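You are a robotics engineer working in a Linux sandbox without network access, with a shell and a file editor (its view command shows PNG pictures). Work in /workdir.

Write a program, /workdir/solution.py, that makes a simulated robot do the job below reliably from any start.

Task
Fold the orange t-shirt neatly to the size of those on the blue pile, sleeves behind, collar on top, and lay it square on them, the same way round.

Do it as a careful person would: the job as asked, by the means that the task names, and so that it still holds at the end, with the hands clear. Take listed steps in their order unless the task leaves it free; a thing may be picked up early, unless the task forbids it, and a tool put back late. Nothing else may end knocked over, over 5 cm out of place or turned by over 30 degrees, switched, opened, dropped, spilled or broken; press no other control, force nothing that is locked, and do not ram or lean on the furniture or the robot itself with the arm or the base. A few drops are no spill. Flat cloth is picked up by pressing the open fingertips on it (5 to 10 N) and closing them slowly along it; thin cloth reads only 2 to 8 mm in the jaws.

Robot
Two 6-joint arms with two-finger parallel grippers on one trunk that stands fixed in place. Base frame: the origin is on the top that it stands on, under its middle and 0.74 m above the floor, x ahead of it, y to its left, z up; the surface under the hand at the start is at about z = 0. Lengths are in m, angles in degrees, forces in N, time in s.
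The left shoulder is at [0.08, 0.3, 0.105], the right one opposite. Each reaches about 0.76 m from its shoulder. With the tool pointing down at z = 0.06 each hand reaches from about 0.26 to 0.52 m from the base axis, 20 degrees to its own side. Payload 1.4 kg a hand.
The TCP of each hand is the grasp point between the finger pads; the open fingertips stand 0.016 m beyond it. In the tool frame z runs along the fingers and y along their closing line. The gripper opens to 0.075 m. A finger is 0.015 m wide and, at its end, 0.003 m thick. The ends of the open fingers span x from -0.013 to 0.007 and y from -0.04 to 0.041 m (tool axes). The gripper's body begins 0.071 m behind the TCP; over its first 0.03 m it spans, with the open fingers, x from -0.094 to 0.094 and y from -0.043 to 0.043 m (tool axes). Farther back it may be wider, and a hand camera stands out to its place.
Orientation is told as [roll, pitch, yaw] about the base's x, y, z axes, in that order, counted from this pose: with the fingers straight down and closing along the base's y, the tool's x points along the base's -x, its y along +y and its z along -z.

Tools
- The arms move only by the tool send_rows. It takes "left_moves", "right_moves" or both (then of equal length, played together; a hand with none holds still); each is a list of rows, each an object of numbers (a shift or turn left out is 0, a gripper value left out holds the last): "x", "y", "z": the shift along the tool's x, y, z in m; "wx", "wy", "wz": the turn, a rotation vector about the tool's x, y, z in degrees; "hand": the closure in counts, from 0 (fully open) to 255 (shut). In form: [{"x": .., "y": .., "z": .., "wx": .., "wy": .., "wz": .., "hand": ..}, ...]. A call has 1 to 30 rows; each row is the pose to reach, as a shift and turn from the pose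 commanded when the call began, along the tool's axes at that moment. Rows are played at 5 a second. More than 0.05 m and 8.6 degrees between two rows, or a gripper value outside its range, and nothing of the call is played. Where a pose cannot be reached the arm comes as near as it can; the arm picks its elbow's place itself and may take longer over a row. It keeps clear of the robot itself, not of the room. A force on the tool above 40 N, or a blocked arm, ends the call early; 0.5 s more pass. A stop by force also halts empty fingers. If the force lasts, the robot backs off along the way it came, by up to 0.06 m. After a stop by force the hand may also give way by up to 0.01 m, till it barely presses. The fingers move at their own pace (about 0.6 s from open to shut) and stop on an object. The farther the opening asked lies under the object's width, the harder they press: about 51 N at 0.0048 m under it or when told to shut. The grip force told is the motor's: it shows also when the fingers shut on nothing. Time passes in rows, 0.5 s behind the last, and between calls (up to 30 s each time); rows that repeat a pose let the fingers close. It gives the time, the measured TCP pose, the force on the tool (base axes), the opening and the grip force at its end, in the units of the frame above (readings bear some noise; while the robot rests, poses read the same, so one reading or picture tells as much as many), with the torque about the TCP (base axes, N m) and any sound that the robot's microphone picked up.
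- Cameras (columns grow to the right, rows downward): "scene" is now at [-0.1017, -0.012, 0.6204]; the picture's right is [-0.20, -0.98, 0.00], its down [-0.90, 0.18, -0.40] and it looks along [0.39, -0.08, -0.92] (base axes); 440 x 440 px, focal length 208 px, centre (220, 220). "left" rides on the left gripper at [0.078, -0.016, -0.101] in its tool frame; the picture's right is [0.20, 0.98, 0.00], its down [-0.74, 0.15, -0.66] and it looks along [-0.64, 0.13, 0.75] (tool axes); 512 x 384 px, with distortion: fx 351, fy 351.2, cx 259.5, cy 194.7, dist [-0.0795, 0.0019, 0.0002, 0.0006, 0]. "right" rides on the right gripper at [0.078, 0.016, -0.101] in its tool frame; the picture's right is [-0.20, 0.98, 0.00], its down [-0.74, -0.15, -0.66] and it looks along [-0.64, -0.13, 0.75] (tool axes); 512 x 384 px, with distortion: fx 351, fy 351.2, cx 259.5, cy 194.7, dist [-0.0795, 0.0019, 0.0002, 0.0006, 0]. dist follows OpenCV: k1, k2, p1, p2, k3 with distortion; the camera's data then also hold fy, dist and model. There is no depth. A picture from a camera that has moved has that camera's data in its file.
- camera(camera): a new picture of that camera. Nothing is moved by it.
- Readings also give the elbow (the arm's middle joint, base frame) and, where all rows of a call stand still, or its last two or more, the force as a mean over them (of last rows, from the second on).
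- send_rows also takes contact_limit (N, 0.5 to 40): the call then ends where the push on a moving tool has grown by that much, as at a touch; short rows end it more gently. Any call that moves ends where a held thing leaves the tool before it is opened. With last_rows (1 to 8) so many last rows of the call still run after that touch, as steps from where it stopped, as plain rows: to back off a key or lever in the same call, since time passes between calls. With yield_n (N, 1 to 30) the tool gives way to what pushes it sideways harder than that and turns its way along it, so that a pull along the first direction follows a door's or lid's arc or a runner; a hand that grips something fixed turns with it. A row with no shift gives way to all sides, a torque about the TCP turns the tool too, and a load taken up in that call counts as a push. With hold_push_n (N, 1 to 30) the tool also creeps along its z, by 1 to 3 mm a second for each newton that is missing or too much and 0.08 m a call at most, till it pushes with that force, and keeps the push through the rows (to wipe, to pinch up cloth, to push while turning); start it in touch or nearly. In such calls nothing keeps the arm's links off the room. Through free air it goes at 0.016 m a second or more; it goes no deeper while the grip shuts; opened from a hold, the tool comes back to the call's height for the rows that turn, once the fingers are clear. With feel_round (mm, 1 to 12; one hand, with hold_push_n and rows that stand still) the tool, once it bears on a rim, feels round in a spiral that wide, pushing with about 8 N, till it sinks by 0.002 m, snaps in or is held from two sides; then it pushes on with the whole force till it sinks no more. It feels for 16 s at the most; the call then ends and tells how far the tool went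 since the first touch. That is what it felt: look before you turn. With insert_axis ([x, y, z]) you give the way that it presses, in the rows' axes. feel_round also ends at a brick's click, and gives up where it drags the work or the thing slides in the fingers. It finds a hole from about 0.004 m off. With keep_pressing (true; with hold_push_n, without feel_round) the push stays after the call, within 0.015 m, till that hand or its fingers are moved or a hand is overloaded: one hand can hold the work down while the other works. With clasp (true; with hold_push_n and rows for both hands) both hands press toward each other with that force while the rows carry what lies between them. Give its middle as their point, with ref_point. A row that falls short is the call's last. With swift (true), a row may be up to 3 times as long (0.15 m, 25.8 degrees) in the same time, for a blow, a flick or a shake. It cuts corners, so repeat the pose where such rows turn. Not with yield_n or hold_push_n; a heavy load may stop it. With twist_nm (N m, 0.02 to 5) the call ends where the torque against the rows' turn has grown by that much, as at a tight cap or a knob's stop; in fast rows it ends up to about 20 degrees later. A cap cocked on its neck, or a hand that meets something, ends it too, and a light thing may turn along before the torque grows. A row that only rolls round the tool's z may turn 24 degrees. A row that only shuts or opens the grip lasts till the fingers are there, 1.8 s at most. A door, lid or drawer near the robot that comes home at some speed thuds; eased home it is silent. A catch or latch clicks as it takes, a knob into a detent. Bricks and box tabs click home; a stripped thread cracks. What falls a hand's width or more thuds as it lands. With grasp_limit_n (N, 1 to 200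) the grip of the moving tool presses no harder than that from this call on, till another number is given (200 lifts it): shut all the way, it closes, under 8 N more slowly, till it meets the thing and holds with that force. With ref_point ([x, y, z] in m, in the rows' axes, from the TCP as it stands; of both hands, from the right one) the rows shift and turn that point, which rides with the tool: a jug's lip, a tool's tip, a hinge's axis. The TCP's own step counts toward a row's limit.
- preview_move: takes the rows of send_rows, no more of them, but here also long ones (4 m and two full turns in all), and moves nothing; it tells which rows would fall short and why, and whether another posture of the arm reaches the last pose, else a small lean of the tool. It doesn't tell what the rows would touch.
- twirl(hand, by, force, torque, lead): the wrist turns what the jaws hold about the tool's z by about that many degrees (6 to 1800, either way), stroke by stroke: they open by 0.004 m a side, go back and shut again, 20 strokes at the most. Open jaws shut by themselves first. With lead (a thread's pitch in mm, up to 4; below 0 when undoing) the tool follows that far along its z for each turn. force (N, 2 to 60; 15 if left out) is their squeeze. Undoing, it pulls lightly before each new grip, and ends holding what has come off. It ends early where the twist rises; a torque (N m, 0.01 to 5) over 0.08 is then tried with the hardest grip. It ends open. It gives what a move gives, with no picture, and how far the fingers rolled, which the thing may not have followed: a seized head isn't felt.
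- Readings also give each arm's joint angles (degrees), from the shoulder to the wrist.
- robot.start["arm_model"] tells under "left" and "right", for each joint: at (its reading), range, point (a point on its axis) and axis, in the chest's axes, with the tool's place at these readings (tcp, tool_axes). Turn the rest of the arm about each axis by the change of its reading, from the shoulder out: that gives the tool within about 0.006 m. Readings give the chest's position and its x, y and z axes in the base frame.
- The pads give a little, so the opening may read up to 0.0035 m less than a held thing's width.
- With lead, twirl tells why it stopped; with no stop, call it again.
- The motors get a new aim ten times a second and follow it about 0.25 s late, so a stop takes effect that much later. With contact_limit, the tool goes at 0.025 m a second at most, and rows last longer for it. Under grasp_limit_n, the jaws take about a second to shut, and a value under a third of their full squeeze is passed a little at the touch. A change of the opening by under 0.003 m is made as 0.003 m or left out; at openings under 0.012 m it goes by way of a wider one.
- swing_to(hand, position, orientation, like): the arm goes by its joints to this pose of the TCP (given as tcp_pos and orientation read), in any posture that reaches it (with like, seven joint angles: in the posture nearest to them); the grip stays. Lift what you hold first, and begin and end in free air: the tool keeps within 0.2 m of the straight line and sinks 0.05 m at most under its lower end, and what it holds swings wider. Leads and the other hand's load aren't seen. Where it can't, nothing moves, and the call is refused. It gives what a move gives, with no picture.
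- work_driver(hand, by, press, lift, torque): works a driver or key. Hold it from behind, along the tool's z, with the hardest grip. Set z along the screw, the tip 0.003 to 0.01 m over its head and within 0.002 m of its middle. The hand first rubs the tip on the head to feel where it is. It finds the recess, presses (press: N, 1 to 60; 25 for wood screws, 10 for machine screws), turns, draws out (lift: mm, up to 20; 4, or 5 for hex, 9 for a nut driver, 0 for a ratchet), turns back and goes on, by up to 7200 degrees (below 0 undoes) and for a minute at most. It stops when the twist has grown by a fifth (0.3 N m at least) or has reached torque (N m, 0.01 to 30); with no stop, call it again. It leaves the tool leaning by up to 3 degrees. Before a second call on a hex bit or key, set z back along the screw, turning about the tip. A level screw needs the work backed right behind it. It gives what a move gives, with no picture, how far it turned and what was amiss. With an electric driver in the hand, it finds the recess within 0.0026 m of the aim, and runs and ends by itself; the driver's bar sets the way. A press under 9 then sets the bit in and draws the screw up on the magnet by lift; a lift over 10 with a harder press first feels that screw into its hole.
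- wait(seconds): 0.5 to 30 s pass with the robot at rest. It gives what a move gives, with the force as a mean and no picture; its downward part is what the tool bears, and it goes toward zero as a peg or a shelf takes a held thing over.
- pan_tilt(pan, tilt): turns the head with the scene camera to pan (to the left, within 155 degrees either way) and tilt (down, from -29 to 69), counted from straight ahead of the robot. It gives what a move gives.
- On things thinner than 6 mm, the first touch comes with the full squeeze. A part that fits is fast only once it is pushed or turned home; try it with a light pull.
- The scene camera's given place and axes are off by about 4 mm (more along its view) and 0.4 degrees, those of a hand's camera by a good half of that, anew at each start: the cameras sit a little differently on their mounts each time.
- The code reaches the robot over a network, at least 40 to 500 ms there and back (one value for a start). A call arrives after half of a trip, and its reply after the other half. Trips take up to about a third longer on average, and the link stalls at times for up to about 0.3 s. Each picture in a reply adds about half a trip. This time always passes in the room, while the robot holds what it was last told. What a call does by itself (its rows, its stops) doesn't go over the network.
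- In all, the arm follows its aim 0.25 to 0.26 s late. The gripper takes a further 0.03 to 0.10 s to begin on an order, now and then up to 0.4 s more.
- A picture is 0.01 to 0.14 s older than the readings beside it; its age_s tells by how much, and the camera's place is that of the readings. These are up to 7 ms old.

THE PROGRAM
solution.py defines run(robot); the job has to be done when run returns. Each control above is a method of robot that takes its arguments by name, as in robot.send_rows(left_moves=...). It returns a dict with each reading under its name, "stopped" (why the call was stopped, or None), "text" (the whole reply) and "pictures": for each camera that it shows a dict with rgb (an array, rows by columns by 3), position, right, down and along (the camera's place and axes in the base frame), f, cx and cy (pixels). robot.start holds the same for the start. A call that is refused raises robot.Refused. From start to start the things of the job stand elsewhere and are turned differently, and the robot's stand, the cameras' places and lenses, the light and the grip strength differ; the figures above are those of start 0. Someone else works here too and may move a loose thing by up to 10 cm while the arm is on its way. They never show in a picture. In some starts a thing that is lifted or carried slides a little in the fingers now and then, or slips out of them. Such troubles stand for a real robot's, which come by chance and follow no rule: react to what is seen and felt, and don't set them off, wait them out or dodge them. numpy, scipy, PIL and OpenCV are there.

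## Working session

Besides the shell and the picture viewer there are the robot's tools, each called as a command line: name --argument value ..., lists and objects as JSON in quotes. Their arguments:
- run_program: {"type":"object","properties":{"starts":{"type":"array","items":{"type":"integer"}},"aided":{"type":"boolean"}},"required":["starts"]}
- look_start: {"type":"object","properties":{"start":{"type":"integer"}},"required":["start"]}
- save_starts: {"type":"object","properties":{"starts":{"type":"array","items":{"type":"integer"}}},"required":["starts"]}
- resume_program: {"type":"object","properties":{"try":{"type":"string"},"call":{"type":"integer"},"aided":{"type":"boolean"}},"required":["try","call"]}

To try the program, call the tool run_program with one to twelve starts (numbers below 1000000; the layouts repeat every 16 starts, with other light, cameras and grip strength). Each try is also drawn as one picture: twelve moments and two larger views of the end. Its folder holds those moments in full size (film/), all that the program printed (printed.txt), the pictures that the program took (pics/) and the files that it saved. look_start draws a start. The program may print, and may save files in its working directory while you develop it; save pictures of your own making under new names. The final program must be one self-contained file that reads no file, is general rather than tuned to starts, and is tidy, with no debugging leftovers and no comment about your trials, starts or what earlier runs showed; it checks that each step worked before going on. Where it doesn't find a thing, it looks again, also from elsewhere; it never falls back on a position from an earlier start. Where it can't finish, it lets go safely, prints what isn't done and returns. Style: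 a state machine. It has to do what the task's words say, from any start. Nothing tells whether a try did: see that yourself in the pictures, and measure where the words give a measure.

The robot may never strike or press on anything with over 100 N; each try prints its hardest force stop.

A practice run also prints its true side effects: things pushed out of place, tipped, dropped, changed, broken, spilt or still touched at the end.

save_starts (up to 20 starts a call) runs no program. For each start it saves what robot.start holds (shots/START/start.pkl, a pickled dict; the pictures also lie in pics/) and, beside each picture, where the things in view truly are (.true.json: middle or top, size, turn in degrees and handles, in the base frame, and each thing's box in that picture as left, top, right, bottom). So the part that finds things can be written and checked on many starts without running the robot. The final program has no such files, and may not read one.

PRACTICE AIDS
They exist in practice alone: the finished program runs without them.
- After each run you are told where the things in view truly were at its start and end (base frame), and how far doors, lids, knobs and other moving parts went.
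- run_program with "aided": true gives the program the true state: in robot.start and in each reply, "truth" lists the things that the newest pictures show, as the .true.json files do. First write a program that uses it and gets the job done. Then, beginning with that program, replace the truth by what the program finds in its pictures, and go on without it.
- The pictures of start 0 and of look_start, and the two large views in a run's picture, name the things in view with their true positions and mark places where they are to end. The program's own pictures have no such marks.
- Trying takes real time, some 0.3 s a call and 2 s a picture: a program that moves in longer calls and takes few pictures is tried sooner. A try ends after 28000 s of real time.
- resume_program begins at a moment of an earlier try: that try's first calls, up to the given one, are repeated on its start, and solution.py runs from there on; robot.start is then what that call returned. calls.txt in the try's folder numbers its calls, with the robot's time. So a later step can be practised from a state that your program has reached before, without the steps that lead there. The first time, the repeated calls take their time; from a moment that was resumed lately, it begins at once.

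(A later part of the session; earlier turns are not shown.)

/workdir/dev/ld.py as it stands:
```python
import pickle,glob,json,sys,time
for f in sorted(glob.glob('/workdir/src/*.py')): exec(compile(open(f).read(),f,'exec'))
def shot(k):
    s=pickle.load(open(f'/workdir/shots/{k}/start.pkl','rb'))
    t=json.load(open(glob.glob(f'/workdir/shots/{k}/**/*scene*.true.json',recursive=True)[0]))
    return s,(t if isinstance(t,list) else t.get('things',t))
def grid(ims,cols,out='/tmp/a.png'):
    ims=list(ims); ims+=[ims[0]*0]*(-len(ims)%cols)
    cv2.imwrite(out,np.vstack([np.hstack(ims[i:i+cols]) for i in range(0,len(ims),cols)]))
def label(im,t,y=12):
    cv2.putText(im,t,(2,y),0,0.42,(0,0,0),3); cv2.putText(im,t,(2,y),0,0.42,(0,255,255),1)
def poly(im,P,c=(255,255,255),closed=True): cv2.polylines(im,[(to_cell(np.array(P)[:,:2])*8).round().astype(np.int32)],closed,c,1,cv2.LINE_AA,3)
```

```bash
cd /workdir; cat src/e_plan.py src/e_tocarry.py
```

```text
# ---------------------------------------------------------------- where to take the shirt and where to lay it

BARRED = 20.0
SHOULDER_HOLD, HEM_HOLD, SLEEVE_HOLD = np.array([[0.12, 0.06], [0.14, 0.405], [0.223, 0.112]])
HANDLES = np.array([SHOULDER_HOLD, SHOULDER_HOLD * [-1, 1], HEM_HOLD * [-1, 1], HEM_HOLD, SLEEVE_HOLD, SLEEVE_HOLD * [-1, 1]])
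SHOULDERS, HEMS, SLEEVES = (0, 1), (2, 3), (4, 5)
TOP_HOLDS, HEM_HOLDS, SIDE_HOLDS = [(0, 1), (1, 0), (4, 5), (5, 4)], [(2, 3), (3, 2)], [(0, 3), (3, 0), (1, 2), (2, 1)]
HOLDS = TOP_HOLDS + HEM_HOLDS + SIDE_HOLDS                              # the left hand's handle, then the right one's
FOLD_HOLD = np.array([[0.101, 0.05], HEM_HOLD])                         # the shoulder on the first fold's line, and the hem
SLEEVE_END, HEM_CORNER = np.array([0.245, 0.113]), np.array([0.16, 0.413])
STRIP_WIDTH = 0.172
STRIP_BITE = np.array([0.045, 0.021])                                   # from the strip's end and side to a shoulder's grip
SHOULDER_SIGNS = (-1, 1), (1, -1)                                       # the strip's sides that the two hands may take
ADVANCES = np.arange(-0.02, 0.26, 0.03)                                 # how far the shoulders may be drawn forward
SHIRT_SPOTS = np.vstack([SHIRT_RIM[::4], SHIRT_MIDDLE + 0.55 * (SHIRT_RIM[::8] - SHIRT_MIDDLE)])
ROBOT_FEET = [Oblong((0.06, y), (0, 1), 0.21, 0.1) for y in (0.3, -0.3)] + [Oblong((0.01, 0), (0, 1), 0.1, 0.1)]


class Lay:
    """Where the hands end when they lay cloth down; it then lies beyond them, toward slant. May hold arrays."""

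    def __init__(self, middle, slant):
        self.middle, self.slant = middle, slant

    def __getitem__(self, index):
        return Lay(self.middle[index], self.slant[index])

    def place(self, spots):
        """From (to the left along the hands' line, out from it) to the table."""
        out = direction(self.slant)[..., None, :]
        return self.middle[..., None, :] + spots[:, :1] * left_of(out) + spots[:, 1:] * out

    def ends(self, span):
        return dict(zip(SIDES, self.place(np.array([[span / 2, 0], [-span / 2, 0]]))))

    def way(self, hold, uv):
        """Where a direction on the shirt will point when it is laid down from this hold."""
        return unit(np.subtract(*self.place(as_held(hold, np.array([uv, [0, 0]]))[0])))


def as_held(hold, uv):
    """Points of the shirt in a lay's terms when it is held at these two points; and whether it then lies face up."""
    middle, line = hold.mean(0), unit(hold[0] - hold[1])
    sense = np.sign(left_of(line) @ (SHIRT_MIDDLE - middle))
    return (uv - middle) @ np.c_[line, sense * left_of(line)], sense > 0


def hanging_depth(hold):
    return as_held(hold, SHIRT_OUTLINE)[0][:, 1].max()


def loose_depth(span):
    """How far down cloth may hang that is held at two unknown points this far apart."""
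    return np.clip(0.59 - 0.55 * span, 0.32, 0.43)


def shoulders_of(strip, signs):
    return np.array([strip.point(strip.length / 2 - STRIP_BITE[0], sign * (strip.width / 2 - STRIP_BITE[1])) for sign in signs])


def shoulder_grips(strip, signs):
    return {side: Grip(spot, -direction(heading(strip.axis) + sign * np.radians(18)), opening=0.042, slack=18)
            for side, sign, spot in zip(SIDES, signs, shoulders_of(strip, signs))}


class Planner:
    """Knows what each place on the table costs, and the cheapest way from any hold on the shirt to its first fold."""

    def __init__(self, hands):
        table = hands.table
        self.hands, self.table, self.pile = hands, table, table.pile
        self.inside = table.inside(MAP_XY)
        self.clear = np.minimum.reduce([thing.distance(MAP_XY) for thing in ROBOT_FEET + [table.pile]])
        self.reach, self.pinching, self.landing = {}, {}, {}
        for side in SIDES:
            self.reach[side], some_way = self._reach(side)
            awkward = BARRED * (self.clear < 0.03) + 10 * np.maximum(0, 0.06 - self.clear) + 40 * np.maximum(0, 0.1 - MAP_XY[..., 0])
            awkward += 25 * np.maximum(0, 0.25 - np.linalg.norm(MAP_XY - ARM_BASE[other(side)], axis=-1))
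            self.pinching[side] = self.reach[side] + awkward + BARRED * (self.inside < 0) + 20 * np.maximum(0, 0.04 - self.inside)
            self.landing[side] = some_way + awkward + 40 * np.maximum(0, 0.02 - self.inside)
        self.lying = 25 * np.clip(1 - self.clear / 0.025, 0, 1) + 4 * np.clip(-self.inside / 0.05 + 0.2, 0, 3)
        x, y, slant = np.meshgrid(np.arange(0.12, 0.42, 0.015), np.arange(-0.3, 0.31, 0.015),
                                  np.radians(np.arange(-70, 71, 7)))
        self.lays = Lay(np.c_[x.ravel(), y.ravel()], slant.ravel())
        self.collar_hand = "left" if table.pile.centre[1] > 0 else "right"
        self.first_side = SIGN[self.collar_hand]
        self.fold_hold = self.by_hand(FOLD_HOLD * [self.first_side, 1])
        self.fold_lay, self.usual_lay = self._fold_lay(), self.loose_lay(0.34)[0]
        self.to_go, self.best_lay = self._routes()

    def by_hand(self, shoulder_and_hem):
        """The two in the order left hand, right hand."""
        return shoulder_and_hem[::self.first_side]

    def _reach(self, side):
        """Costs by how far the tool has to lean to get down at each place: turned any way, and turned as suits it best."""
        stride = 10
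        angles = np.radians(np.stack(np.meshgrid((0, -90, 90), np.arange(-130, -39, 9), (-25, 0, 25),
                                                 indexing="ij"), -1)[..., [1, 2, 0]].reshape(3, -1, 3))
        spots = at(MAP_XY[stride // 2::stride, stride // 2::stride], 0.0)
        near = np.linalg.norm(spots[..., :2] - ARM_BASE[side], axis=-1) < 0.7
        tips, angles = np.broadcast_arrays(spots[near][:, None, None], angles)
        frames = wrist_frame(side, tips, angles)
        lean = np.where(self.table.usable(side, tips, frames), np.arccos(-frames[..., 2, 2].clip(-1, 1)), 9).min(-1)
        costs = np.full((2, *near.shape), BARRED)
        costs[:, near] = np.minimum(BARRED, [0.8 * (lean[:, 0] ** 2 + lean[:, 1:].min(-1) ** 2), 1.6 * lean.min(-1) ** 2])
        costs += 10 * np.maximum(0, np.linalg.norm(spots[..., :2] - ARM_BASE[side], axis=-1) - 0.5)
        return [cv2.resize(layer, MAP_SHAPE[::-1]) for layer in costs]

    def pair_cost(self, left, right):
        slant = heading(-left_of(left - right))
        return (sample(self.pinching["left"], left) + sample(self.pinching["right"], right)
                + 0.2 * slant ** 2 + BARRED * (np.abs(slant) > np.radians(100)))

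    def lay_costs(self, span, depth, spots):
        """For each lay: the hands' reach at both ends of their way, and the room that the cloth finds."""
        costs = sample(self.lying, self.lays.place(spots)).mean(-1) + 0.15 * self.lays.slant ** 2
        for side, sign in SIGN.items():
            end, top = np.moveaxis(self.lays.place(np.array([[sign * span / 2, 0], [sign * span / 2, depth + SWING_OUT]])), 1, 0)
            stretch = np.hypot(np.linalg.norm(top - ARM_BASE[side], axis=-1) - SHOULDER[0], depth + HANG_CLEAR - SHOULDER[1])
            costs += 0.7 * sample(self.landing[side], end) + 30 * np.maximum(0, stretch - 0.715)
            costs += 60 * np.maximum(0, sign * top[:, 1] + 0.07 - self.table.room[side])
            costs += 30 * np.maximum(0, 0.27 - np.linalg.norm(top - ARM_BASE[side], axis=-1))
        return costs

    def _hold_costs(self, hold):
        spots = as_held(hold, SHIRT_SPOTS)[0]
        spots[:, 1] = np.abs(spots[:, 1])
        return self.lay_costs(np.linalg.norm(hold[0] - hold[1]), hanging_depth(hold), spots)

    def _placed(self, hold, uv):
        return np.moveaxis(self.lays.place(as_held(hold, uv)[0]), 1, 0)

    def loose_lay(self, span):
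        """The lay for cloth of unknown shape, with its far corners on the table and in reach, and the span for it."""
        options = []
        for used in np.linspace(span, min(span, 0.34), 5):
            spots = np.array([[along * min(used, 0.55 - 0.7 * out), out] for along in np.linspace(-0.54, 0.54, 7) for out in (0, 0.1, 0.2, 0.3)])
            far = self.lays.place(spots[3::4])
            costs = np.minimum(*(sample(self.reach[side], far) for side in SIDES)).clip(0, 2).mean(-1)
            costs += self.lay_costs(used, loose_depth(span), spots) + 12 * (span - used)
            costs += 0.7 * np.minimum(3, self.pair_cost(*np.moveaxis(self.lays.place(np.array([[used / 2, 0], [-used / 2, 0]])), 1, 0)))
            options.append((costs.min(), self.lays[costs.argmin()], used))
        return min(options, key=lambda option: option[0])[1:]

    def _fold_lay(self):
        """The first fold's lay leaves the other side in reach, and the shoulders in reach of both hands."""
        hold, second = self.fold_hold, np.array([SLEEVE_END, HEM_CORNER]) * [-self.first_side, 1]
        costs = self._hold_costs(hold)
        for side, spot in zip(SIDES, self._placed(hold, self.by_hand(second))):
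            costs += 1.5 * sample(self.reach[side], spot) + 60 * np.maximum(0, 0.025 - sample(self.inside, spot))
        rim = self._placed(hold, SHIRT_OUTLINE[SHIRT_OUTLINE[:, 0] * self.first_side < 0.14])
        costs += 70 * np.maximum(0, 0.045 - self.pile.distance(rim).min(0))
        middle, neck = self._placed(hold, np.array([[0, SHIRT_LENGTH / 2], [0, 0]]))
        strips = Oblong(middle, neck - middle, SHIRT_LENGTH, STRIP_WIDTH + 0.008)
        costs += np.min([self.crossing_costs(shoulders_of(strips, signs), strips.axis) for signs in SHOULDER_SIGNS], (0, 1))
        return self.lays[min(costs.argsort()[:600:3], key=lambda k: costs[k] + np.mean([
            self._crowding(strips.moved(middle[k] + shift, strips.axis[k])) for shift in (0.015 * strips.axis[k], [-0.015, 0])]))]

    def _crowding(self, strip):
        """The cost of the two hands' frames at the strip's shoulders."""
        signs = min(SHOULDER_SIGNS, key=lambda signs: self.pair_cost(*shoulders_of(strip, signs)))
        try:
            goals = dict(zip(SIDES, shoulders_of(strip, signs) - 0.15 * strip.axis))
            return choose_frames(self.hands, shoulder_grips(strip, signs), goals, -CROSS_ROLL * np.array(signs))
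        except Trouble:
            return 6.0

    def crossing_costs(self, shoulders, axis):
        """For each advance: the cost of the cross fold with the left and the right hand at these shoulders."""
        costs = []
        for advance in ADVANCES:
            goals = shoulders + (advance - CROSS_TRAVEL) * axis
            corners = np.concatenate([goals - 0.04 * axis, goals + 0.18 * axis])
            costs.append(self.pair_cost(*shoulders) + 2 * advance
                         + sum(sample(self.landing[side], goal) + 25 * np.maximum(0, 0.19 - np.linalg.norm(goal - ARM_BASE[side], axis=-1))
                               for side, goal in zip(SIDES, goals))
                         + 40 * np.maximum(0, 0.06 - self.pile.distance(corners).min(0))
                         + 40 * np.maximum(0, 0.05 - np.minimum(sample(self.clear, corners), sample(self.inside, corners)).min(0)))
        return np.array(costs)

    def _routes(self):
        """For each hold: the cost of getting from it to the first fold, and the lay that leads there."""
        own, onward, folding = [], [], []
        for hold in HOLDS:
            points = HANDLES[list(hold)]
            own.append(1 + self._hold_costs(points))
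            handles = self._placed(points, HANDLES)
            onward.append([self.pair_cost(handles[left], handles[right]) + BARRED * (hold in TOP_HOLDS and (left, right) not in HEM_HOLDS)
                           for left, right in HOLDS])
            ready = as_held(points, points)[1] and hold not in TOP_HOLDS and (self.first_side < 0) not in hold
            folding.append(2 * self.pair_cost(*self._placed(points, self.fold_hold)) + (0 if ready else np.inf))
        to_go = np.full(len(HOLDS), np.inf)
        for _ in range(4):
            totals = np.array(own) + np.minimum(folding, (np.array(onward) + to_go[:, None]).min(1))
            to_go = totals.min(1)
        return dict(zip(HOLDS, to_go)), {hold: self.lays[k] for hold, k in zip(HOLDS, totals.argmin(1))}


def choose_crossing(hands, planner, strip):
    """The best cross fold that the arms can do: grips, advance, goals, the wrists' rolls, and their frames at the goals."""
    options = [(cost + 1.5 * (1 - share), signs, advance * strip.axis, share) for signs in SHOULDER_SIGNS for share in (1, 0.5, 0)
               for cost, advance in zip(planner.crossing_costs(shoulders_of(strip, signs), strip.axis), ADVANCES)]
    for cost, signs, advance, share in sorted(options, key=lambda option: option[0])[:18]:
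        grips, rolls = shoulder_grips(strip, signs), -share * CROSS_ROLL * np.array(signs)
        goals = {side: grip.spot + advance - CROSS_TRAVEL * strip.axis for side, grip in grips.items()}
        try:
            choose_frames(hands, grips, goals, rolls)
            paths = cross_paths(grips, advance, goals, rolls, None)
            rows = hands.plan({side: [grips[side].pose(0, z) for z in (0.12, 0.01)] + paths[side] for side in SIDES})
        except Trouble as trouble:
            hands.robot.note("no way %.1f %.2f" % (cost, advance @ strip.axis), share, trouble)  # DBG
            continue
        frames = {side: rows[side][-1][1] for side in SIDES}
        if hands.can_follow(trial_paths(goals, frames, -strip.axis)):
            hands.robot.note("crossing cost %.1f advance %.2f room %.3f" % (cost, advance @ strip.axis, room_between(*(arm_balls(s, *g.pose(0, 0.01)[:2]) for s, g in grips.items()))), signs, "tilts", [int(np.degrees(np.arccos(-f[2, 2]))) for f in [g.frame for g in grips.values()] + list(frames.values())], "rolls", [int(np.degrees(nearest_turn(heading(frames[s][:, 1]) - heading(grips[s].frame[:, 1]), 0))) for s in SIDES], "q6", [int(np.degrees(solve_arm(s, *r[k][:2])[0][5])) for k in (-len(rows["left"]) // 2 - 2, -1) for s, r in rows.items()])  # DBG
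            return grips, advance, goals, rolls, frames
    raise Trouble("the hands cannot fold the strip where it lies")


# ---------------------------------------------------------------- carrying the folded shirt onto the pile

CARRY_BITE = np.array([0.036, 0.026])       # from the packet's closed end and its side to a grip
# The hands' height, how far the collar then trails behind them, and how far before their places they come into line.
# The lower they stay, the better the packet's flaps stay shut; only the highest take it over the pile's top.
CARRIES = np.array([[0.15, 0.11, 0.172], [0.17, 0.08, 0.172], [0.19, 0.055, 0.172], [0.245, 0.02, 0.2], [0.245, 0.02, 0.17]])
LIFT = np.array([[0.05, 0.007, 0], [0.11, 0.022, 10], [0.15, 0.047, 20], [0.19, 0.085, 25], [0.245, 0.12, 25]])     # height, way back, lean
LANDING = np.array([[0.103, 0.127, 22], [0.088, 0.09, 22], [0.063, 0.052, 20], [0.038, 0.026, 15], [0.014, 0.003, 10]])
HOP = np.array([[0.05, 0.015, 15], [0.1, 0.04, 20], [0.05, 0.021, 15], [0.014, 0.003, 10]])
TAUT = 0.014
POSTS = np.array([[0.06, 0.3], [0.06, -0.3], [0.01, 0]])


def closed_corners(packet, goal):
    """Where the hands hold the packet; each takes the corner that suits its reach at the goal."""
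    def spots(body, way):
        return {side: body.point(body.length / 2 - CARRY_BITE[0], way * sign * (body.width / 2 - CARRY_BITE[1])) for side, sign in SIGN.items()}

    return spots(packet, min((1, -1), key=lambda way: max(np.linalg.norm(spot - ARM_BASE[side]) for side, spot in spots(goal, way).items())))


def between(start, end, count):
    """The bodies on the way from one to the other, along a new first axis."""
    t = np.linspace(0, 1, count).reshape(-1, *[1] * max(start.axis.ndim, end.axis.ndim))
    turn = nearest_turn(heading(end.axis) - heading(start.axis), 0)
    return start.moved(start.centre + t * (end.centre - start.centre), direction(heading(start.axis) + t[..., 0] * turn))


def hand_line(spots, axis, back):
    """The line between the two hands as a body with no length, drawn back from these spots."""
    line = spots["left"] - spots["right"]
    ahead = -left_of(line) * np.sign((-left_of(line) * axis).sum(-1, keepdims=True))
    return Oblong((spots["left"] + spots["right"]) / 2 - back * axis, ahead, 0.0, np.linalg.norm(line, axis=-1).mean())


def carrying_costs(planner, places, goal, height, trail, entry):
    """For each place of the packet: the cost of taking it up there and bringing it into line with the pile."""
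    spots = closed_corners(places, goal)
    lines = between(hand_line(spots, places.axis, np.interp(height, *LIFT.T[:2])),
                    hand_line(closed_corners(goal, goal), goal.axis, entry), 8)
    hanging = np.array([lines.point(-back * trail, across) for back in (0.3, 0.8) for across in (-0.09, -0.03, 0.03, 0.09)])
    steps = np.diff(lines.point(-trail, 0), axis=0)
    costs = 1.5 * np.linalg.norm(steps, axis=-1).sum(0) + 25 * (height - CARRIES[0, 0]) + 10 * max(0, 0.22 - trail - entry)
    if height < CARRIES[-1, 0]:
        costs += 15 * np.maximum(0, -(steps * lines.axis[1:]).sum(-1)).sum(0)
        costs += 60 * np.maximum(0, 0.005 - planner.pile.distance(hanging)).max((0, 1))
        costs[planner.table.floor(places.centre) > 0] = np.inf
    costs += 60 * np.maximum(0, 0.05 - np.linalg.norm(hanging[..., None, :] - POSTS, axis=-1)).max((0, 1, 3))
    costs += 0.4 * nearest_turn(heading(places.axis) - heading(goal.axis), 0) ** 2
    return costs + planner.pair_cost(spots["left"], spots["right"])


def sliding_costs(planner, packet, places):
    """For each hand and place: the cost of sliding the packet there."""
    ways = between(packet, places, 6)
    rim = np.array([ways.point(*spot)[1:] for spot in packet.own(points_along(packet.corners(), 0.04))])
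    costs = 1 + 2 * np.linalg.norm(places.centre - packet.centre, axis=-1) + 0.3 * nearest_turn(heading(places.axis) - heading(packet.axis), 0) ** 2
    costs += 60 * np.maximum(0, 0.025 - sample(planner.clear, rim)).max((0, 1)) + 40 * np.maximum(0, 0.015 - sample(planner.inside, rim)).max((0, 1))
    return {side: costs + 0.5 * sample(planner.pinching[side], ways.centre).max(0) for side in SIDES}


class Carry:
    """Both hands hold the corners of the packet's closed end up, so that the collar end trails behind them."""

    def __init__(self, hands, packet, goal, height, entry):
        self.hands, self.packet, self.goal, self.height, self.entry = hands, packet, goal, height, entry
        self.floor, self.spots = hands.table.floor(packet.centre), closed_corners(packet, goal)
        self.signs = {side: np.sign(packet.own(spot)[1]) for side, spot in self.spots.items()}
        self.grips = {side: Grip(spot, -direction(heading(packet.axis) + self.signs[side] * np.radians(25)),
                                 opening=0.04 if self.floor else 0.055, slack=30, floor=self.floor, thick=not self.floor)
                      for side, spot in self.spots.items()}
        self.ends = closed_corners(goal, goal)
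        choose_frames(hands, self.grips, self.ends, nearest_turn(heading(goal.axis) - heading(packet.axis), 0))
        hands.plan({side: [self.grips[side].pose(0, z) for z in (0.12, 0.01)] + path
                    for side, path in self._paths(self._way()).items()})

    def _line(self, back):
        return hand_line({side: grip.spot for side, grip in self.grips.items()}, self.packet.axis, back)

    def _on_pile(self, rows):
        return [(hand_line(self.ends, self.goal.axis, back), self.hands.table.pile_top + z, lean) for z, back, lean in rows]

    def _way(self):
        rise = self.height - self.floor
        lift = np.vstack([LIFT[LIFT[:, 0] < rise], resampled(LIFT, LIFT[:, 0], [rise])])
        stations = [(self._line(back), self.floor + z, lean) for z, back, lean in lift]
        last, lean = hand_line(self.ends, self.goal.axis, self.entry), lift[-1, 2]
        way = between(stations[-1][0], last, 6)
        stations += [(last.moved(centre, axis), self.height, lean) for centre, axis in zip(way.centre[1:], way.axis[1:])]
        return stations + [(last, 0.18, lean)] * int(self.height == CARRIES[-1, 0]) + self._on_pile(LANDING)

    def _paths(self, stations):
        """A station gives the hands' line, its height, and how far the fingertips lean toward the collar."""
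        first = heading(self._line(0).axis)
        return {side: [(at(line.point(0, self.signs[side] * (line.width / 2 + TAUT)), z),
                        turned(at(left_of(line.axis), 0), np.radians(lean)) @ turned(UPRIGHT, heading(line.axis) - first) @ grip.frame, None)
                       for line, z, lean in stations] for side, grip in self.grips.items()}

    def _go(self, stations):
        self.hands.follow(self._paths(stations), step=0.035)
        if not all(map(self.hands.holds, SIDES)):
            raise Trouble("the shirt slipped out of the fingers")

    def bring(self):
        """Up, across into line with the pile, and down over its edge, which keeps the cloth in tension."""
        self.ends = {side: end + self.grips[side].spot - self.spots[side] for side, end in self.ends.items()}
        self._go(self._way())

    def adjust(self, seen):
        """Takes most of the packet's weight and lays it down again, moved from where it is seen toward the goal."""
        turn = np.clip(0.7 * nearest_turn(heading(self.goal.axis) - heading(seen.axis), 0), -0.1, 0.1)
        wanted = seen.moved(self.goal.point(max(self.goal.own(seen.centre)[0], 0), 0), direction(heading(seen.axis) + turn))
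        ends = self.ends
        for share in (1, 0.6, 0.3):
            self.ends = {side: end + share * (wanted.point(*seen.own(end)) - end) for side, end in ends.items()}
            if self.hands.can_follow(self._paths(self._on_pile(HOP))):
                self._go(self._on_pile(HOP))
                return True
        return False


class Slide:
    """One hand presses on the packet's middle and takes it along over the table."""

    def __init__(self, hands, side, packet, place):
        self.hands, self.side, self.place = hands, side, place
        self.turn = 1.1 * nearest_turn(heading(place.axis) - heading(packet.axis), 0)
        self.grip = Grip(packet.centre, packet.axis, opening=0.07, border=False)
        choose_frames(hands, {side: self.grip}, {side: place.centre}, self.turn)
        hands.plan({side: [self.grip.pose(0.07, z) for z in (0.12, 0.01)] + brushing(self.grip, place.centre, self.turn, 0.0)})


def choose_carry(hands, planner, packet, goal, may_slide):
    """A carry from where the packet lies, or else a slide to a place that suits a carry better."""
    x, y, turn = (values.ravel() for values in np.meshgrid(
        np.arange(0.12, 0.56, 0.02), np.arange(-0.36, 0.37, 0.02), np.radians(np.arange(-100, 101, 10))))
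    places = packet.moved(np.vstack([packet.centre, np.c_[x, y]]), np.vstack([packet.axis, direction(heading(goal.axis) + turn)]))
    sliding = sliding_costs(planner, packet, places)
    costs = np.array([carrying_costs(planner, places, goal, *how) for how in CARRIES])
    carrying = costs.copy()  # DBG
    costs[:, 1:] += np.minimum(*sliding.values())[1:] + (0 if may_slide else np.inf)
    for _ in range(min(30, np.isfinite(costs).sum())):
        how, k = np.unravel_index(costs.argmin(), costs.shape)
        place, side = packet.moved(places.centre[k], places.axis[k]), min(SIDES, key=lambda side: sliding[side][k])
        try:
            carry = Carry(hands, place, goal, *CARRIES[how, ::2])
            hands.robot.note("CARRY", k and side, place.centre.round(3), np.degrees(heading(place.axis)).round(), "z", CARRIES[how], "cost %.1f (carry %.1f, as is %.1f)" % (costs[how, k], carrying[how, k], carrying[:, 0].min()), "tilts", [int(np.degrees(np.arccos(-f[2, 2]))) for f in [g.frame for g in carry.grips.values()]], "tries", _)  # DBG
            return Slide(hands, side, packet, place) if k else carry
        except Trouble as trouble:
            hands.robot.note("no carry", k and side, place.centre.round(3), np.degrees(heading(place.axis)).round(), CARRIES[how], trouble)  # DBG
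            near = (np.linalg.norm(places.centre - place.centre, axis=1) < 0.035) & (places.axis @ place.axis > 0.96)
            costs[how] += np.where(near, np.inf, 0.1)
    raise Trouble("the hands cannot carry the shirt to the pile")
```

```bash
cd /workdir; cat src/b_see.py src/c_things.py
```

```text
# ---------------------------------------------------------------- seeing

CELL = 0.002                                # the top view's grid
MAP_X, MAP_Y = 0.8, 0.6                     # its far and left borders
MAP_SHAPE = (420, 600)
FINGER_HULL = np.array([[x, y, z] for z, xs, ys in ((0.0, (-0.004, 0.004), (-0.001, 0.004)),
                                                    (-0.075, (-0.02, 0.02), (-0.001, 0.026)))
                        for x in xs for y in ys])


def to_cell(xy):
    """Column and row of the top view."""
    xy = np.asarray(xy, float)
    return np.stack([MAP_Y - xy[..., 1], MAP_X - xy[..., 0]], -1) / CELL


def from_cell(cell):
    cell = np.asarray(cell, float)
    return np.stack([MAP_X - cell[..., 1] * CELL, MAP_Y - cell[..., 0] * CELL], -1)


MAP_XY = from_cell(np.stack(np.meshgrid(np.arange(MAP_SHAPE[1]), np.arange(MAP_SHAPE[0])), -1))


def project(picture, points):
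    ray = points - picture["position"]
    depth = np.maximum(ray @ picture["along"], 1e-3)
    x, y = ray @ picture["right"] / depth, ray @ picture["down"] / depth
    if "dist" in picture:
        r2 = np.minimum(x * x + y * y, 2.0)
        bulge = 1 + picture["dist"][0] * r2 + picture["dist"][1] * r2 * r2
        x, y = x * bulge, y * bulge
    return np.stack([picture["cx"] + picture["f"] * x, picture["cy"] + picture.get("fy", picture["f"]) * y], -1)


def top_view(picture, height):
    """The picture as a map of the level plane at that height."""
    pixels = project(picture, np.dstack([MAP_XY, np.full(MAP_SHAPE, height)])) - 0.5
    return cv2.remap(np.ascontiguousarray(picture["rgb"]), pixels.astype(np.float32), None, cv2.INTER_CUBIC)


def disc(radius):
    return cv2.getStructuringElement(cv2.MORPH_ELLIPSE, (2 * radius + 1, 2 * radius + 1))


def largest_patch(mask):
    count, labels, stats, _ = cv2.connectedComponentsWithStats(mask.astype(np.uint8))
    if count < 2:
        return np.zeros(mask.shape, bool)
    return labels == 1 + stats[1:, cv2.CC_STAT_AREA].argmax()


def is_orange(view):
    r, g, b = np.moveaxis(view.astype(np.float32), -1, 0)
    return (r - b > 0.42 * r) & (r - g > 0.27 * r) & (r > 35)


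def is_blue(view):
    r, g, b = np.moveaxis(view.astype(np.float32), -1, 0)
    return (b - r > 0.4 * b) & (b > 50)


def orange_patch(view):
    closed = cv2.morphologyEx(is_orange(view).astype(np.uint8), cv2.MORPH_CLOSE, disc(2))
    return ndimage.binary_fill_holes(largest_patch(closed))


def blue_patch(view):
    opened = cv2.morphologyEx(is_blue(view).astype(np.uint8), cv2.MORPH_OPEN, disc(2))
    return ndimage.binary_fill_holes(largest_patch(opened))


def finger_pixels(picture, tip, frame, opening):
    """Where the hand's own fingers cover its picture."""
    covered = np.zeros(picture["rgb"].shape[:2], np.uint8)
    for sign in (-1, 1):
        corners = FINGER_HULL * [1, sign, 1] + [0, sign * opening / 2, 0]
        outline = cv2.convexHull(project(picture, tip + corners @ frame.T).astype(np.int32))
        cv2.fillConvexPoly(covered, outline, 1)
    return cv2.dilate(covered, disc(5)) > 0


def seen_shift(picture, hidden, patch, levels, spot):
    """How far from its place in the patch a hand's camera sees the outline round this spot, and how well it fits."""
    signs = np.where(is_orange(picture["rgb"]), 1.0, -1.0) * ~hidden
    seen = np.min([top_view({**picture, "rgb": signs.astype(np.float32)}, level) for level in levels], 0)
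    seen *= np.exp(-((MAP_XY - spot) ** 2).sum(-1) / (2 * 0.04 ** 2))
    search, reach = 16, 45
    centre = tuple(np.round(to_cell(spot)).astype(float))
    window = cv2.getRectSubPix(seen, (2 * reach + 1,) * 2, centre)
    outline = cv2.getRectSubPix(np.where(patch, 1, -1).astype(np.float32), (2 * (reach + search) + 1,) * 2, centre)
    cells = np.stack(np.meshgrid(*[np.arange(-search, search + 1)] * 2), -1)
    score = cv2.matchTemplate(outline, window, cv2.TM_CCORR) - 0.35 * (cells ** 2).sum(-1)
    return CELL * cells.reshape(-1, 2)[score.argmax()][::-1], score.max() / (np.abs(window).sum() + 1e-6)


def sample(grid, xy):
    cell = np.round(to_cell(xy)).astype(int)
    return grid[cell[..., 1].clip(0, MAP_SHAPE[0] - 1), cell[..., 0].clip(0, MAP_SHAPE[1] - 1)]


def is_dark(view):
    """Dark as the grippers are, and the floor."""
    near = (np.abs(MAP_XY - [0.27, 0]) < [0.17, 0.35]).all(-1)
    return view.max(-1) < 0.5 * np.percentile(view[near, 1], 70)


def matched(body, spots, signs, evidence, reach, turn, reluctance):
    """The body, shifted and turned so that its spots (in its own axes) agree best with a map of evidence."""
    evidence, best = cv2.GaussianBlur(evidence.astype(np.float32), (0, 0), 1.5), np.zeros(3)
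    for scale, steps in ((1, 21), (0.2, 15)):
        shifts, turns = np.linspace(-1, 1, steps) * reach * scale, np.linspace(-1, 1, 9) * turn * scale
        changes = best + np.stack(np.meshgrid(shifts, shifts, turns), -1).reshape(-1, 3)
        axes = direction(heading(body.axis) + changes[:, 2:])
        places = body.centre + changes[:, None, :2] + spots[:, :1] * axes + spots[:, 1:] * left_of(axes)
        scores = (sample(evidence, places) * signs).mean(-1) - reluctance * np.linalg.norm(changes * [1, 1, 0.08], axis=1)
        best = changes[scores.argmax()]
    return body.moved(body.centre + best[:2], direction(heading(body.axis) + best[2]))


def signed_distance(mask):
    """Distance to the mask's border in m, positive inside."""
    inside = cv2.distanceTransform(mask.astype(np.uint8), cv2.DIST_L2, 5)
    outside = cv2.distanceTransform((~mask).astype(np.uint8), cv2.DIST_L2, 5)
    return (inside - outside + np.where(mask, -0.5, 0.5)) * CELL


# ---------------------------------------------------------------- the things on the table

# Half the outline of a t-shirt lying flat: u to the wearer's left, v from the neck's tips toward the hem.
HALF_SHIRT = np.array([[0.0, 0.012], [0.035, 0.009], [0.055, 0.0], [0.075, 0.015], [0.135, 0.041], [0.19, 0.07],
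                       [0.25, 0.108], [0.196, 0.18], [0.16, 0.168], [0.16, 0.425]])
SHIRT_OUTLINE = np.vstack([HALF_SHIRT, HALF_SHIRT[:0:-1] * [-1, 1]])
SHIRT_LENGTH, SHIRT_MIDDLE, CHEST = 0.425, np.array([0.0, 0.2]), np.array([0.0, 0.14])
CLOTH_TOP = 0.006
PACKET_LEVELS = np.array([0.008, 0.02])     # the folded shirt's edges lie between these heights
HELD_SHORTER = 0.006                        # the closed end springs out by this much when it is let go
PILE_RIM = np.array([0.037, 0.024])         # what the neck and the rounded edges add to the pile's length and width


def points_along(polygon, gap):
    ring = np.vstack([polygon, polygon[:1]])
    way = np.r_[0, np.cumsum(np.linalg.norm(np.diff(ring, axis=0), axis=1))]
    return resampled(ring, way, np.arange(0, way[-1], gap))


def filled(polygon):
    return cv2.fillPoly(np.zeros(MAP_SHAPE, np.uint8), [np.round(8 * to_cell(polygon)).astype(np.int32)], 1, shift=3) > 0


def outline_of(patch):
    contours = cv2.findContours(patch.astype(np.uint8), cv2.RETR_EXTERNAL, cv2.CHAIN_APPROX_NONE)[0]
    return from_cell(max(contours, key=len)[:, 0])


SHIRT_RIM = points_along(SHIRT_OUTLINE, 0.008)


def measure_table(table, picture):
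    """Finds how far the robot's own top goes, and whether floor shows beside it, so that no wall stands there."""
    view = cv2.blur(top_view(picture, 0.0), (3, 3))
    bare = ~cv2.dilate((is_orange(view) | is_blue(view)).astype(np.uint8), disc(5)).astype(bool)
    x, y = MAP_XY[:, 0, 0], MAP_XY[0, :, 1]
    middle = np.abs(y) < 0.25
    colour = np.log(view + 1.0)
    colour -= np.median(colour[bare & middle & ((x > 0.12) & (x < 0.4))[:, None]], axis=0)
    bright = colour[..., 1] > -0.6
    alike = bright & (np.abs(colour[..., 0] - colour[..., 2]) < 0.075)
    ahead = (alike | ~bare)[:, middle].mean(1) > 0.3
    table.far = x[~ahead & (x > 0.3)].min(initial=0.7)
    rows = (x > 0.15) & (x < table.far)
    aside = (alike | ~bare)[rows].mean(0) > 0.4
    for side, sign in SIGN.items():
        table.edge[side] = np.abs(y[~aside & (sign * y > 0.25)]).min(initial=0.5)
        floor = ~bright[x > 0.17][:, np.abs(sign * y - table.edge[side] - 0.05) < 0.03].any(1)
        table.room[side] = table.edge[side] + (0.11 if floor.mean() > 0.12 else -0.01)


def enclosing_oblong(points, toward):
    """The tightest rectangle round most of the points, its axis the nearest to toward."""
    axes = direction(heading(np.asarray(toward)) + np.radians(np.arange(-45, 45, 0.5)))
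    spans = [np.percentile(points @ way.T, [1.5, 98.5], axis=0) for way in (axes, left_of(axes))]
    best = ndimage.gaussian_filter1d(np.ptp(spans[0], axis=0) * np.ptp(spans[1], axis=0), 3, mode="wrap").argmin()
    (along, across), axis = (span[:, best] for span in spans), axes[best]
    return Oblong(along.mean() * axis + across.mean() * left_of(axis), axis, np.ptp(along) / 0.97, np.ptp(across) / 0.97)


def find_pile(picture, top):
    """The blue pile, its axis pointing to the collar; None where it isn't seen."""
    view = top_view(picture, top)
    footprint = blue_patch(view) & blue_patch(top_view(picture, top / 3))
    if footprint.sum() * CELL ** 2 < 0.02:
        return None
    pile = enclosing_oblong(MAP_XY[footprint][::3], [1, 0])
    if pile.width > pile.length:
        pile = Oblong(pile.centre, left_of(pile.axis), pile.width, pile.length)
    shade = np.log(view[..., 2] + 1.0)
    seams = np.maximum(cv2.GaussianBlur(shade, (0, 0), 3) - cv2.GaussianBlur(shade, (0, 0), 1), 0) ** 2
    along, across = np.moveaxis(pile.own(MAP_XY), -1, 0)
    inner = (signed_distance(footprint) > 0.016) & (np.abs(across) < 0.055)
    marks = [seams[inner & (np.abs(sign * along - 0.27 * pile.length) < 0.025)].mean() for sign in (1, -1)]
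    axis = pile.axis * np.sign(marks[0] - marks[1])
    return Oblong(pile.centre + 0.004 * axis, axis, pile.length + PILE_RIM[0], pile.width + PILE_RIM[1])


def track_pile(picture, pile, top):
    """The pile where the blue that shows now puts it; cloth or a hand may hide any part of it."""
    view = top_view(picture, top)
    blue = is_blue(view) & is_blue(top_view(picture, top / 3))
    bare = ~(is_blue(view) | is_orange(view) | is_dark(view))
    spots = np.stack(np.meshgrid(*[np.linspace(-0.475, 0.475, 20)] * 2), -1).reshape(-1, 2)
    spots = spots * ([pile.length, pile.width] - PILE_RIM) - [0.004, 0]
    return matched(pile, spots, 1, blue - 0.5 * bare, 0.12, np.radians(32), 1.5)


def corners_of(patch):
    """The patch's protruding corners: where each is, the way into the cloth, and how sharp it is (0 to 1)."""
    outline, weights = outline_of(patch), disc(18) / disc(18).sum()
    cover = cv2.filter2D(patch.astype(np.float32), -1, weights)
    centres = cv2.filter2D(MAP_XY * patch[..., None], -1, weights)
    share = ndimage.gaussian_filter1d(sample(cover, outline), 2, mode="wrap")
    tips = (share == ndimage.minimum_filter1d(share, 41, mode="wrap")) & (share < 0.47)
    return [(tip, unit(sample(centres, tip) / sample(cover, tip) - tip), np.clip((0.47 - part) / 0.2, 0, 1))
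            for tip, part in zip(outline[tips], share[tips])]


def print_shows(view, patch, where=True):
    """Whether the pale print on the shirt's chest is to be seen."""
    red, blue = view[..., 0] + 1.0, view[..., 2]
    whole = cv2.morphologyEx(patch.astype(np.uint8), cv2.MORPH_CLOSE, disc(6)) > 0
    pale = (1 - blue / red < 0.6 * np.median((1 - blue / red)[patch])) & (red > 0.9 * np.median(red[patch]))
    return (pale & where & (signed_distance(whole) > 0.005)).sum() * CELL ** 2 > 0.0002


class Shirt:
    """The flat shirt's outline laid over the cloth in a top view, so that as much of their borders agree as can."""

    def __init__(self, view, table, expected=None, face_up=None):
        self.patch, self.table = orange_patch(view), table
        self.depth = signed_distance(self.patch)
        fits = [self._refined(*guess) for guess in self._guesses(expected)]
        self.score, self.neck, self.down = max(fits, key=lambda fit: fit[0])
        self.across = left_of(self.down)
        self.score /= max(0.87, 1 - self.overhangs(SHIRT_RIM).mean())
        chest = (np.abs(self.own(MAP_XY) - CHEST) < 0.075).all(-1) & (table.inside(MAP_XY) > 0.01)
        self.face_up = print_shows(view, self.patch, chest) if face_up is None else face_up
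        self.across *= 1 if self.face_up else -1

    def point(self, uv):
        return self.neck + np.asarray(uv) @ [self.across, self.down]

    def own(self, xy):
        return (xy - self.neck) @ np.c_[self.across, self.down]

    def shows(self, uv, radius, within=0.011):
        """The share of the outline round this point that is seen as the cloth's border, or can't be seen."""
        near = SHIRT_RIM[np.linalg.norm(SHIRT_RIM - uv, axis=1) < radius]
        return ((np.abs(sample(self.depth, self.point(near))) < within) | self.overhangs(near)).mean()

    def overhangs(self, uv):
        return (self.table.inside(self.point(uv)) < 0) & (sample(self.depth, self.point(uv)) < -0.008)

    def _guesses(self, expected):
        coarse, half = 3 * CELL, 52
        cloth = cv2.resize(self.patch.astype(np.float32), None, fx=1 / 3, fy=1 / 3, interpolation=cv2.INTER_AREA)
        cloth = np.pad(cloth, half)
        offsets = -coarse * np.stack(np.meshgrid(*[np.arange(-half, half + 1)] * 2, indexing="ij"), -1)
        found = []
        angles = np.radians(np.arange(0, 360, 4)) if expected is None else heading(expected) + np.radians(np.arange(-15, 16, 3))
        for down in direction(angles):
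            weights = shirt_weights(offsets @ np.c_[left_of(down), down] + SHIRT_MIDDLE)
            _, score, _, cell = cv2.minMaxLoc(cv2.matchTemplate(cloth, weights.astype(np.float32), cv2.TM_CCORR))
            found.append((score, from_cell(3 * np.array(cell) + 1) - SHIRT_MIDDLE[1] * down, heading(down)))
        scores = np.array([guess[0] for guess in found])
        peaks = np.flatnonzero(scores == ndimage.maximum_filter1d(scores, 7, mode="wrap"))
        return [found[k][1:] for k in peaks[np.argsort(-scores[peaks])[:3]]]

    def _refined(self, neck, angle):
        cloth = MAP_XY[::2, ::2][self.patch[::2, ::2]]

        def misfit(change):
            down = direction(angle + 5 * change[2])
            return -shirt_weights((cloth - neck - change[:2]) @ np.c_[left_of(down), down]).sum() * (2 * CELL) ** 2

        best = optimize.minimize(misfit, np.zeros(3), method="Nelder-Mead", options={
            "initial_simplex": 0.005 * np.vstack([np.zeros(3), np.eye(3)]), "xatol": 3e-4, "fatol": 1e-3})
        return -best.fun, neck + best.x[:2], direction(angle + 5 * best.x[2])


def weights_by_depth(depth, blur=0.009):
    """Cloth counts just inside the outline and against outside it: summed up, the metres of border that agree."""
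    return depth / blur ** 2 * np.exp(-0.5 * (depth / blur) ** 2) - 40 * np.clip(-depth / 0.02 - 0.5, 0, 1)


SHIRT_WEIGHTS = weights_by_depth(signed_distance(filled(SHIRT_OUTLINE + [0.4, -0.2])))


def shirt_weights(uv):
    cells = to_cell(uv + [0.4, -0.2])
    return ndimage.map_coordinates(SHIRT_WEIGHTS, [cells[..., 1], cells[..., 0]], order=1, mode="nearest")


def orange_between(picture, levels):
    return np.logical_and.reduce([orange_patch(top_view(picture, level)) for level in levels])


class Folded(Oblong):
    """The folded shirt as the scene camera sees it, its axis the nearest to toward."""

    def __init__(self, picture, levels, toward):
        self.patch = orange_between(picture, levels)
        if self.patch.sum() * CELL ** 2 < 0.005:
            raise Trouble("the shirt is not to be seen")
        box = enclosing_oblong(MAP_XY[self.patch][::3], toward)
        super().__init__(box.centre, box.axis, box.length, box.width)
        self.fill = self.patch.sum() * CELL ** 2 / (self.length * self.width)
        self.overhang = self.distance(outline_of(self.patch)).max()

    def neat(self, lengths, widths):
        return (lengths[0] < self.length < lengths[1] and widths[0] < self.width < widths[1]
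                and self.fill > 0.92 and self.overhang < 0.018)


def band_shift(evidence, middle, way, size):
    """How far from this middle a band of that size has to be shifted along way to cover the most evidence."""
    shifts, count = np.arange(-20, 21) * CELL, round(size / CELL)
    along, across = np.meshgrid((np.arange(count + 40) - (count + 39) / 2) * CELL, np.linspace(-0.02, 0.02, 11))
    profile = sample(evidence, middle + along[..., None] * way + across[..., None] * left_of(way)).mean(0)
    scores = np.convolve(profile, np.ones(count), "valid") - 100 * np.abs(shifts)
    return np.average(shifts, weights=np.exp(scores - scores.max()))


def seen_on_pile(picture, goal, top):
    """Where the packet lies that should be at this goal; the hands that hold it may hide some of its edges."""
    evidence = np.where(orange_between(picture, top + PACKET_LEVELS), 1, is_dark(top_view(picture, top + PACKET_LEVELS.mean())) - 1)
    rear, front = (band_shift(evidence, goal.point(along, 0), left_of(goal.axis), goal.width - 0.01) for along in (-0.05, 0.03))
    ahead = band_shift(evidence, goal.point(-HELD_SHORTER / 2, (rear + front) / 2), goal.axis, goal.length - HELD_SHORTER - 0.01)
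    return goal.moved(goal.point(ahead, (rear + front) / 2), goal.axis + (front - rear) / 0.08 * left_of(goal.axis))
```

```bash
cd /workdir; cat dev/cx.py; ls runs | tail -15; cat dev/dbg.py
```

```text
# cx.py RUN pattern size [starts]: packets turned collar down, from the scene pictures
exec(open('/workdir/dev/ld.py').read()); import re,os
run,pat,S=sys.argv[1],sys.argv[2],int(sys.argv[3]); ims=[]
ds=[d for r in run.split(',') for d in sorted(glob.glob(f'/workdir/runs/{r}_*'),key=lambda d:int(d.split('start')[1])) if len(sys.argv)<5 or d.split('start')[1] in sys.argv[4:]]
for d in ds:
    for f in sorted(glob.glob(d+'/t*.jpg')):
        b=os.path.basename(f)
        if not re.search(pat,b): continue
        c=pickle.load(open(d+'/cam%s.pkl'%b[1:4],'rb')); p=c['pic']; t=[x for x in c['truth'] or [] if 'orange' in x['name']]
        z=0.056 if t and t[0]['neck'][2]>0.038 and t[0]['own_corners'][0][2]>0.03 else 0.014
        m=orange_patch(top_view(p,z)); ctr=MAP_XY[m].mean(0)
        if t: oc=np.array(t[0]['own_corners'])[:,:2]; nk=np.array(t[0]['neck'])[:2]
        ax=enclosing_oblong(MAP_XY[m][::3],(nk-ctr if 'strip' in b else oc[:2].mean(0)-ctr) if t else [-1,0]).axis
        if 'strip' in b: ctr=ctr+0.09*ax
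        g=np.linspace(-0.14,0.14,S); XY=ctr+g[:,None,None]*ax+g[None,:,None]*left_of(ax)
        px=project(p,np.dstack([XY,np.full((S,S),z)]))-0.5; im=cv2.remap(np.ascontiguousarray(p['rgb'][...,::-1]),px.astype(np.float32),None,cv2.INTER_LANCZOS4)
        im=np.clip(im*(215/np.percentile(im[...,2],80)),0,255).astype(np.uint8)
        if t:
            for q,col in zip(list(oc)+[nk],[(0,255,0)]*2+[(255,255,0)]*2+[(255,0,255)]): cv2.circle(im,tuple(int(v) for v in (np.array([left_of(ax),ax])@(q-ctr)+0.14)/0.28*S),2,col,-1)
        label(im,'s%s %s'%(d.split('start')[1],b[1:-4])+(' nz%.0f top%.0f'%(1000*t[0]['neck'][2],1000*t[0]['top_z']) if t else '')); ims.append(im)
grid(ims,min(len(ims),1780//S))
094_start33
095_start33
096_start64
096_start65
096_start66
096_start67
096_start68
096_start70
096_start72
096_start73
096_start74
096_start75
096_start77
096_start79
097_start33
import os,time,pickle,warnings,traceback,json
warnings.simplefilter('ignore')
START=int(''.join(ch for ch in os.getcwd().split('start')[-1].split('_')[0] if ch.isdigit()) or 0) if 'start' in os.getcwd() else -1
class Spy:
    def __init__(s,r): s.r=r; s.start=r.start; s.n=0; s.log=open('log.txt','w'); s.truth=r.start.get('truth'); s.t0=time.time(); s.clock=0
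    def note(s,*a): print('#%d t%.0f'%(s.n,s.clock),*a,file=s.log,flush=True)
    def __getattr__(s,name):
        def f(**k):
            s.n+=1
            try: r=getattr(s.r,name)(**k)
            except Exception as e:
                print(s.n,name,'REFUSED',e,file=s.log,flush=True); raise
            s.clock=r.get('clock',s.clock)
            if r.get('truth') is not None: s.truth=r['truth']
            msg=''
            if 'left_tcp_pos' in r:
                for h in ('left','right'):
                    if h+'_moves' in k or k.get('hand')==h: msg+=' %s %s F%s w%.4f g%.0f'%(h[0].upper(),r[h+'_tcp_pos'],r[h+'_ft_force'],r[h+'_gripper_width'],r[h+'_grip_force'])
                if name=='send_rows': msg+=' n=%d'%len(k.get('left_moves') or k.get('right_moves'))
            if r.get('stopped'): msg+=' STOP '+str(r['stopped'])
            if name=='send_rows':
                extra=[l for l in r['text'].split('\n') if not l.startswith(('left_','right_','chest','clock','head pan','left joints allow','right joints allow'))]
                if extra: msg+=' | '+' | '.join(extra)
            if name=='camera':
                pickle.dump({'pic':r['pictures'][k['camera']],'truth':r.get('truth')},open('cam%03d.pkl'%s.n,'wb'))
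                msg+=' '+k['camera']
                for t in r.get('truth') or []:
                    if 'orange' in t['name']: msg+=' oc %s neck %s open %s top %s'%(t.get('own_corners'),t.get('neck'),t.get('lies_open'),t.get('top_z'))
            print('  %d %s t%.1f w%.0f%s'%(s.n,name,s.clock,time.time()-s.t0,msg),file=s.log,flush=True)
            return r
        return f
    def tee(s):
        t=[x for x in s.truth or [] if 'orange' in x['name']]
        return t[0] if t else None
def save_top(spy,view,tag,pts=(),lines=(),truth=True):
    im=np.ascontiguousarray(view[...,::-1]).copy()
    t=spy.tee() if truth else None
    if t and 'own_corners' in t:
        for p,c,l in zip(t['own_corners']+[t['neck']],[(0,255,0)]*2+[(255,255,0)]*2+[(255,0,255)],'01234'):
            cv2.circle(im,tuple(int(v) for v in to_cell(np.array(p[:2]))),3,c,-1)
    for p in pts: cv2.drawMarker(im,tuple(int(v) for v in to_cell(np.array(p[:2]))),(0,0,255),cv2.MARKER_CROSS,9,1)
    for l in lines: cv2.polylines(im,[to_cell(np.array(l)[:,:2]).round().astype(np.int32)],False,(255,255,255),1)
    cv2.imwrite('t%03d_%s.jpg'%(spy.n,tag),im[50:410,50:550],[cv2.IMWRITE_JPEG_QUALITY,92])
def true_pose(robot):
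    t=robot.tee()
    if not t or 'corners' not in t: return
    c=np.array(t['corners'])[:,:2]; n=np.array(t['neck'])[:2]; m=c.mean(0)
    e=[c[1]-c[0]+c[2]-c[3],c[2]-c[1]+c[3]-c[0]]; e=max(e+[-e[0],-e[1]],key=lambda v:unit(v)@(m-n)); w=abs((c[2]-c[0])@left_of(unit(e)))
    b=max([x for x in robot.start['truth']+robot.truth if 'blue' in x['name']][::-1],key=lambda x:x['centre'][2]>0.02); ax=direction(np.radians(b['yaw']+90)); ax*=np.sign(ax@e); P=Oblong(b['centre'][:2],ax,0.229,0.189)
    robot.note('TRUE mid',P.own(m).round(3),'turn %.0f'%np.degrees(nearest_turn(heading(e)-heading(ax),0)),'size %.3f x %.3f'%(np.linalg.norm(e)/2,w),'neck',P.own(n).round(3),'top',t['top_z'],'pile',b['centre'][:2],b['yaw'])
```

```bash
cd /workdir; /usr/bin/env python3 dev/cx.py 096 packet 260 && echo ok
```

```text
ok
```

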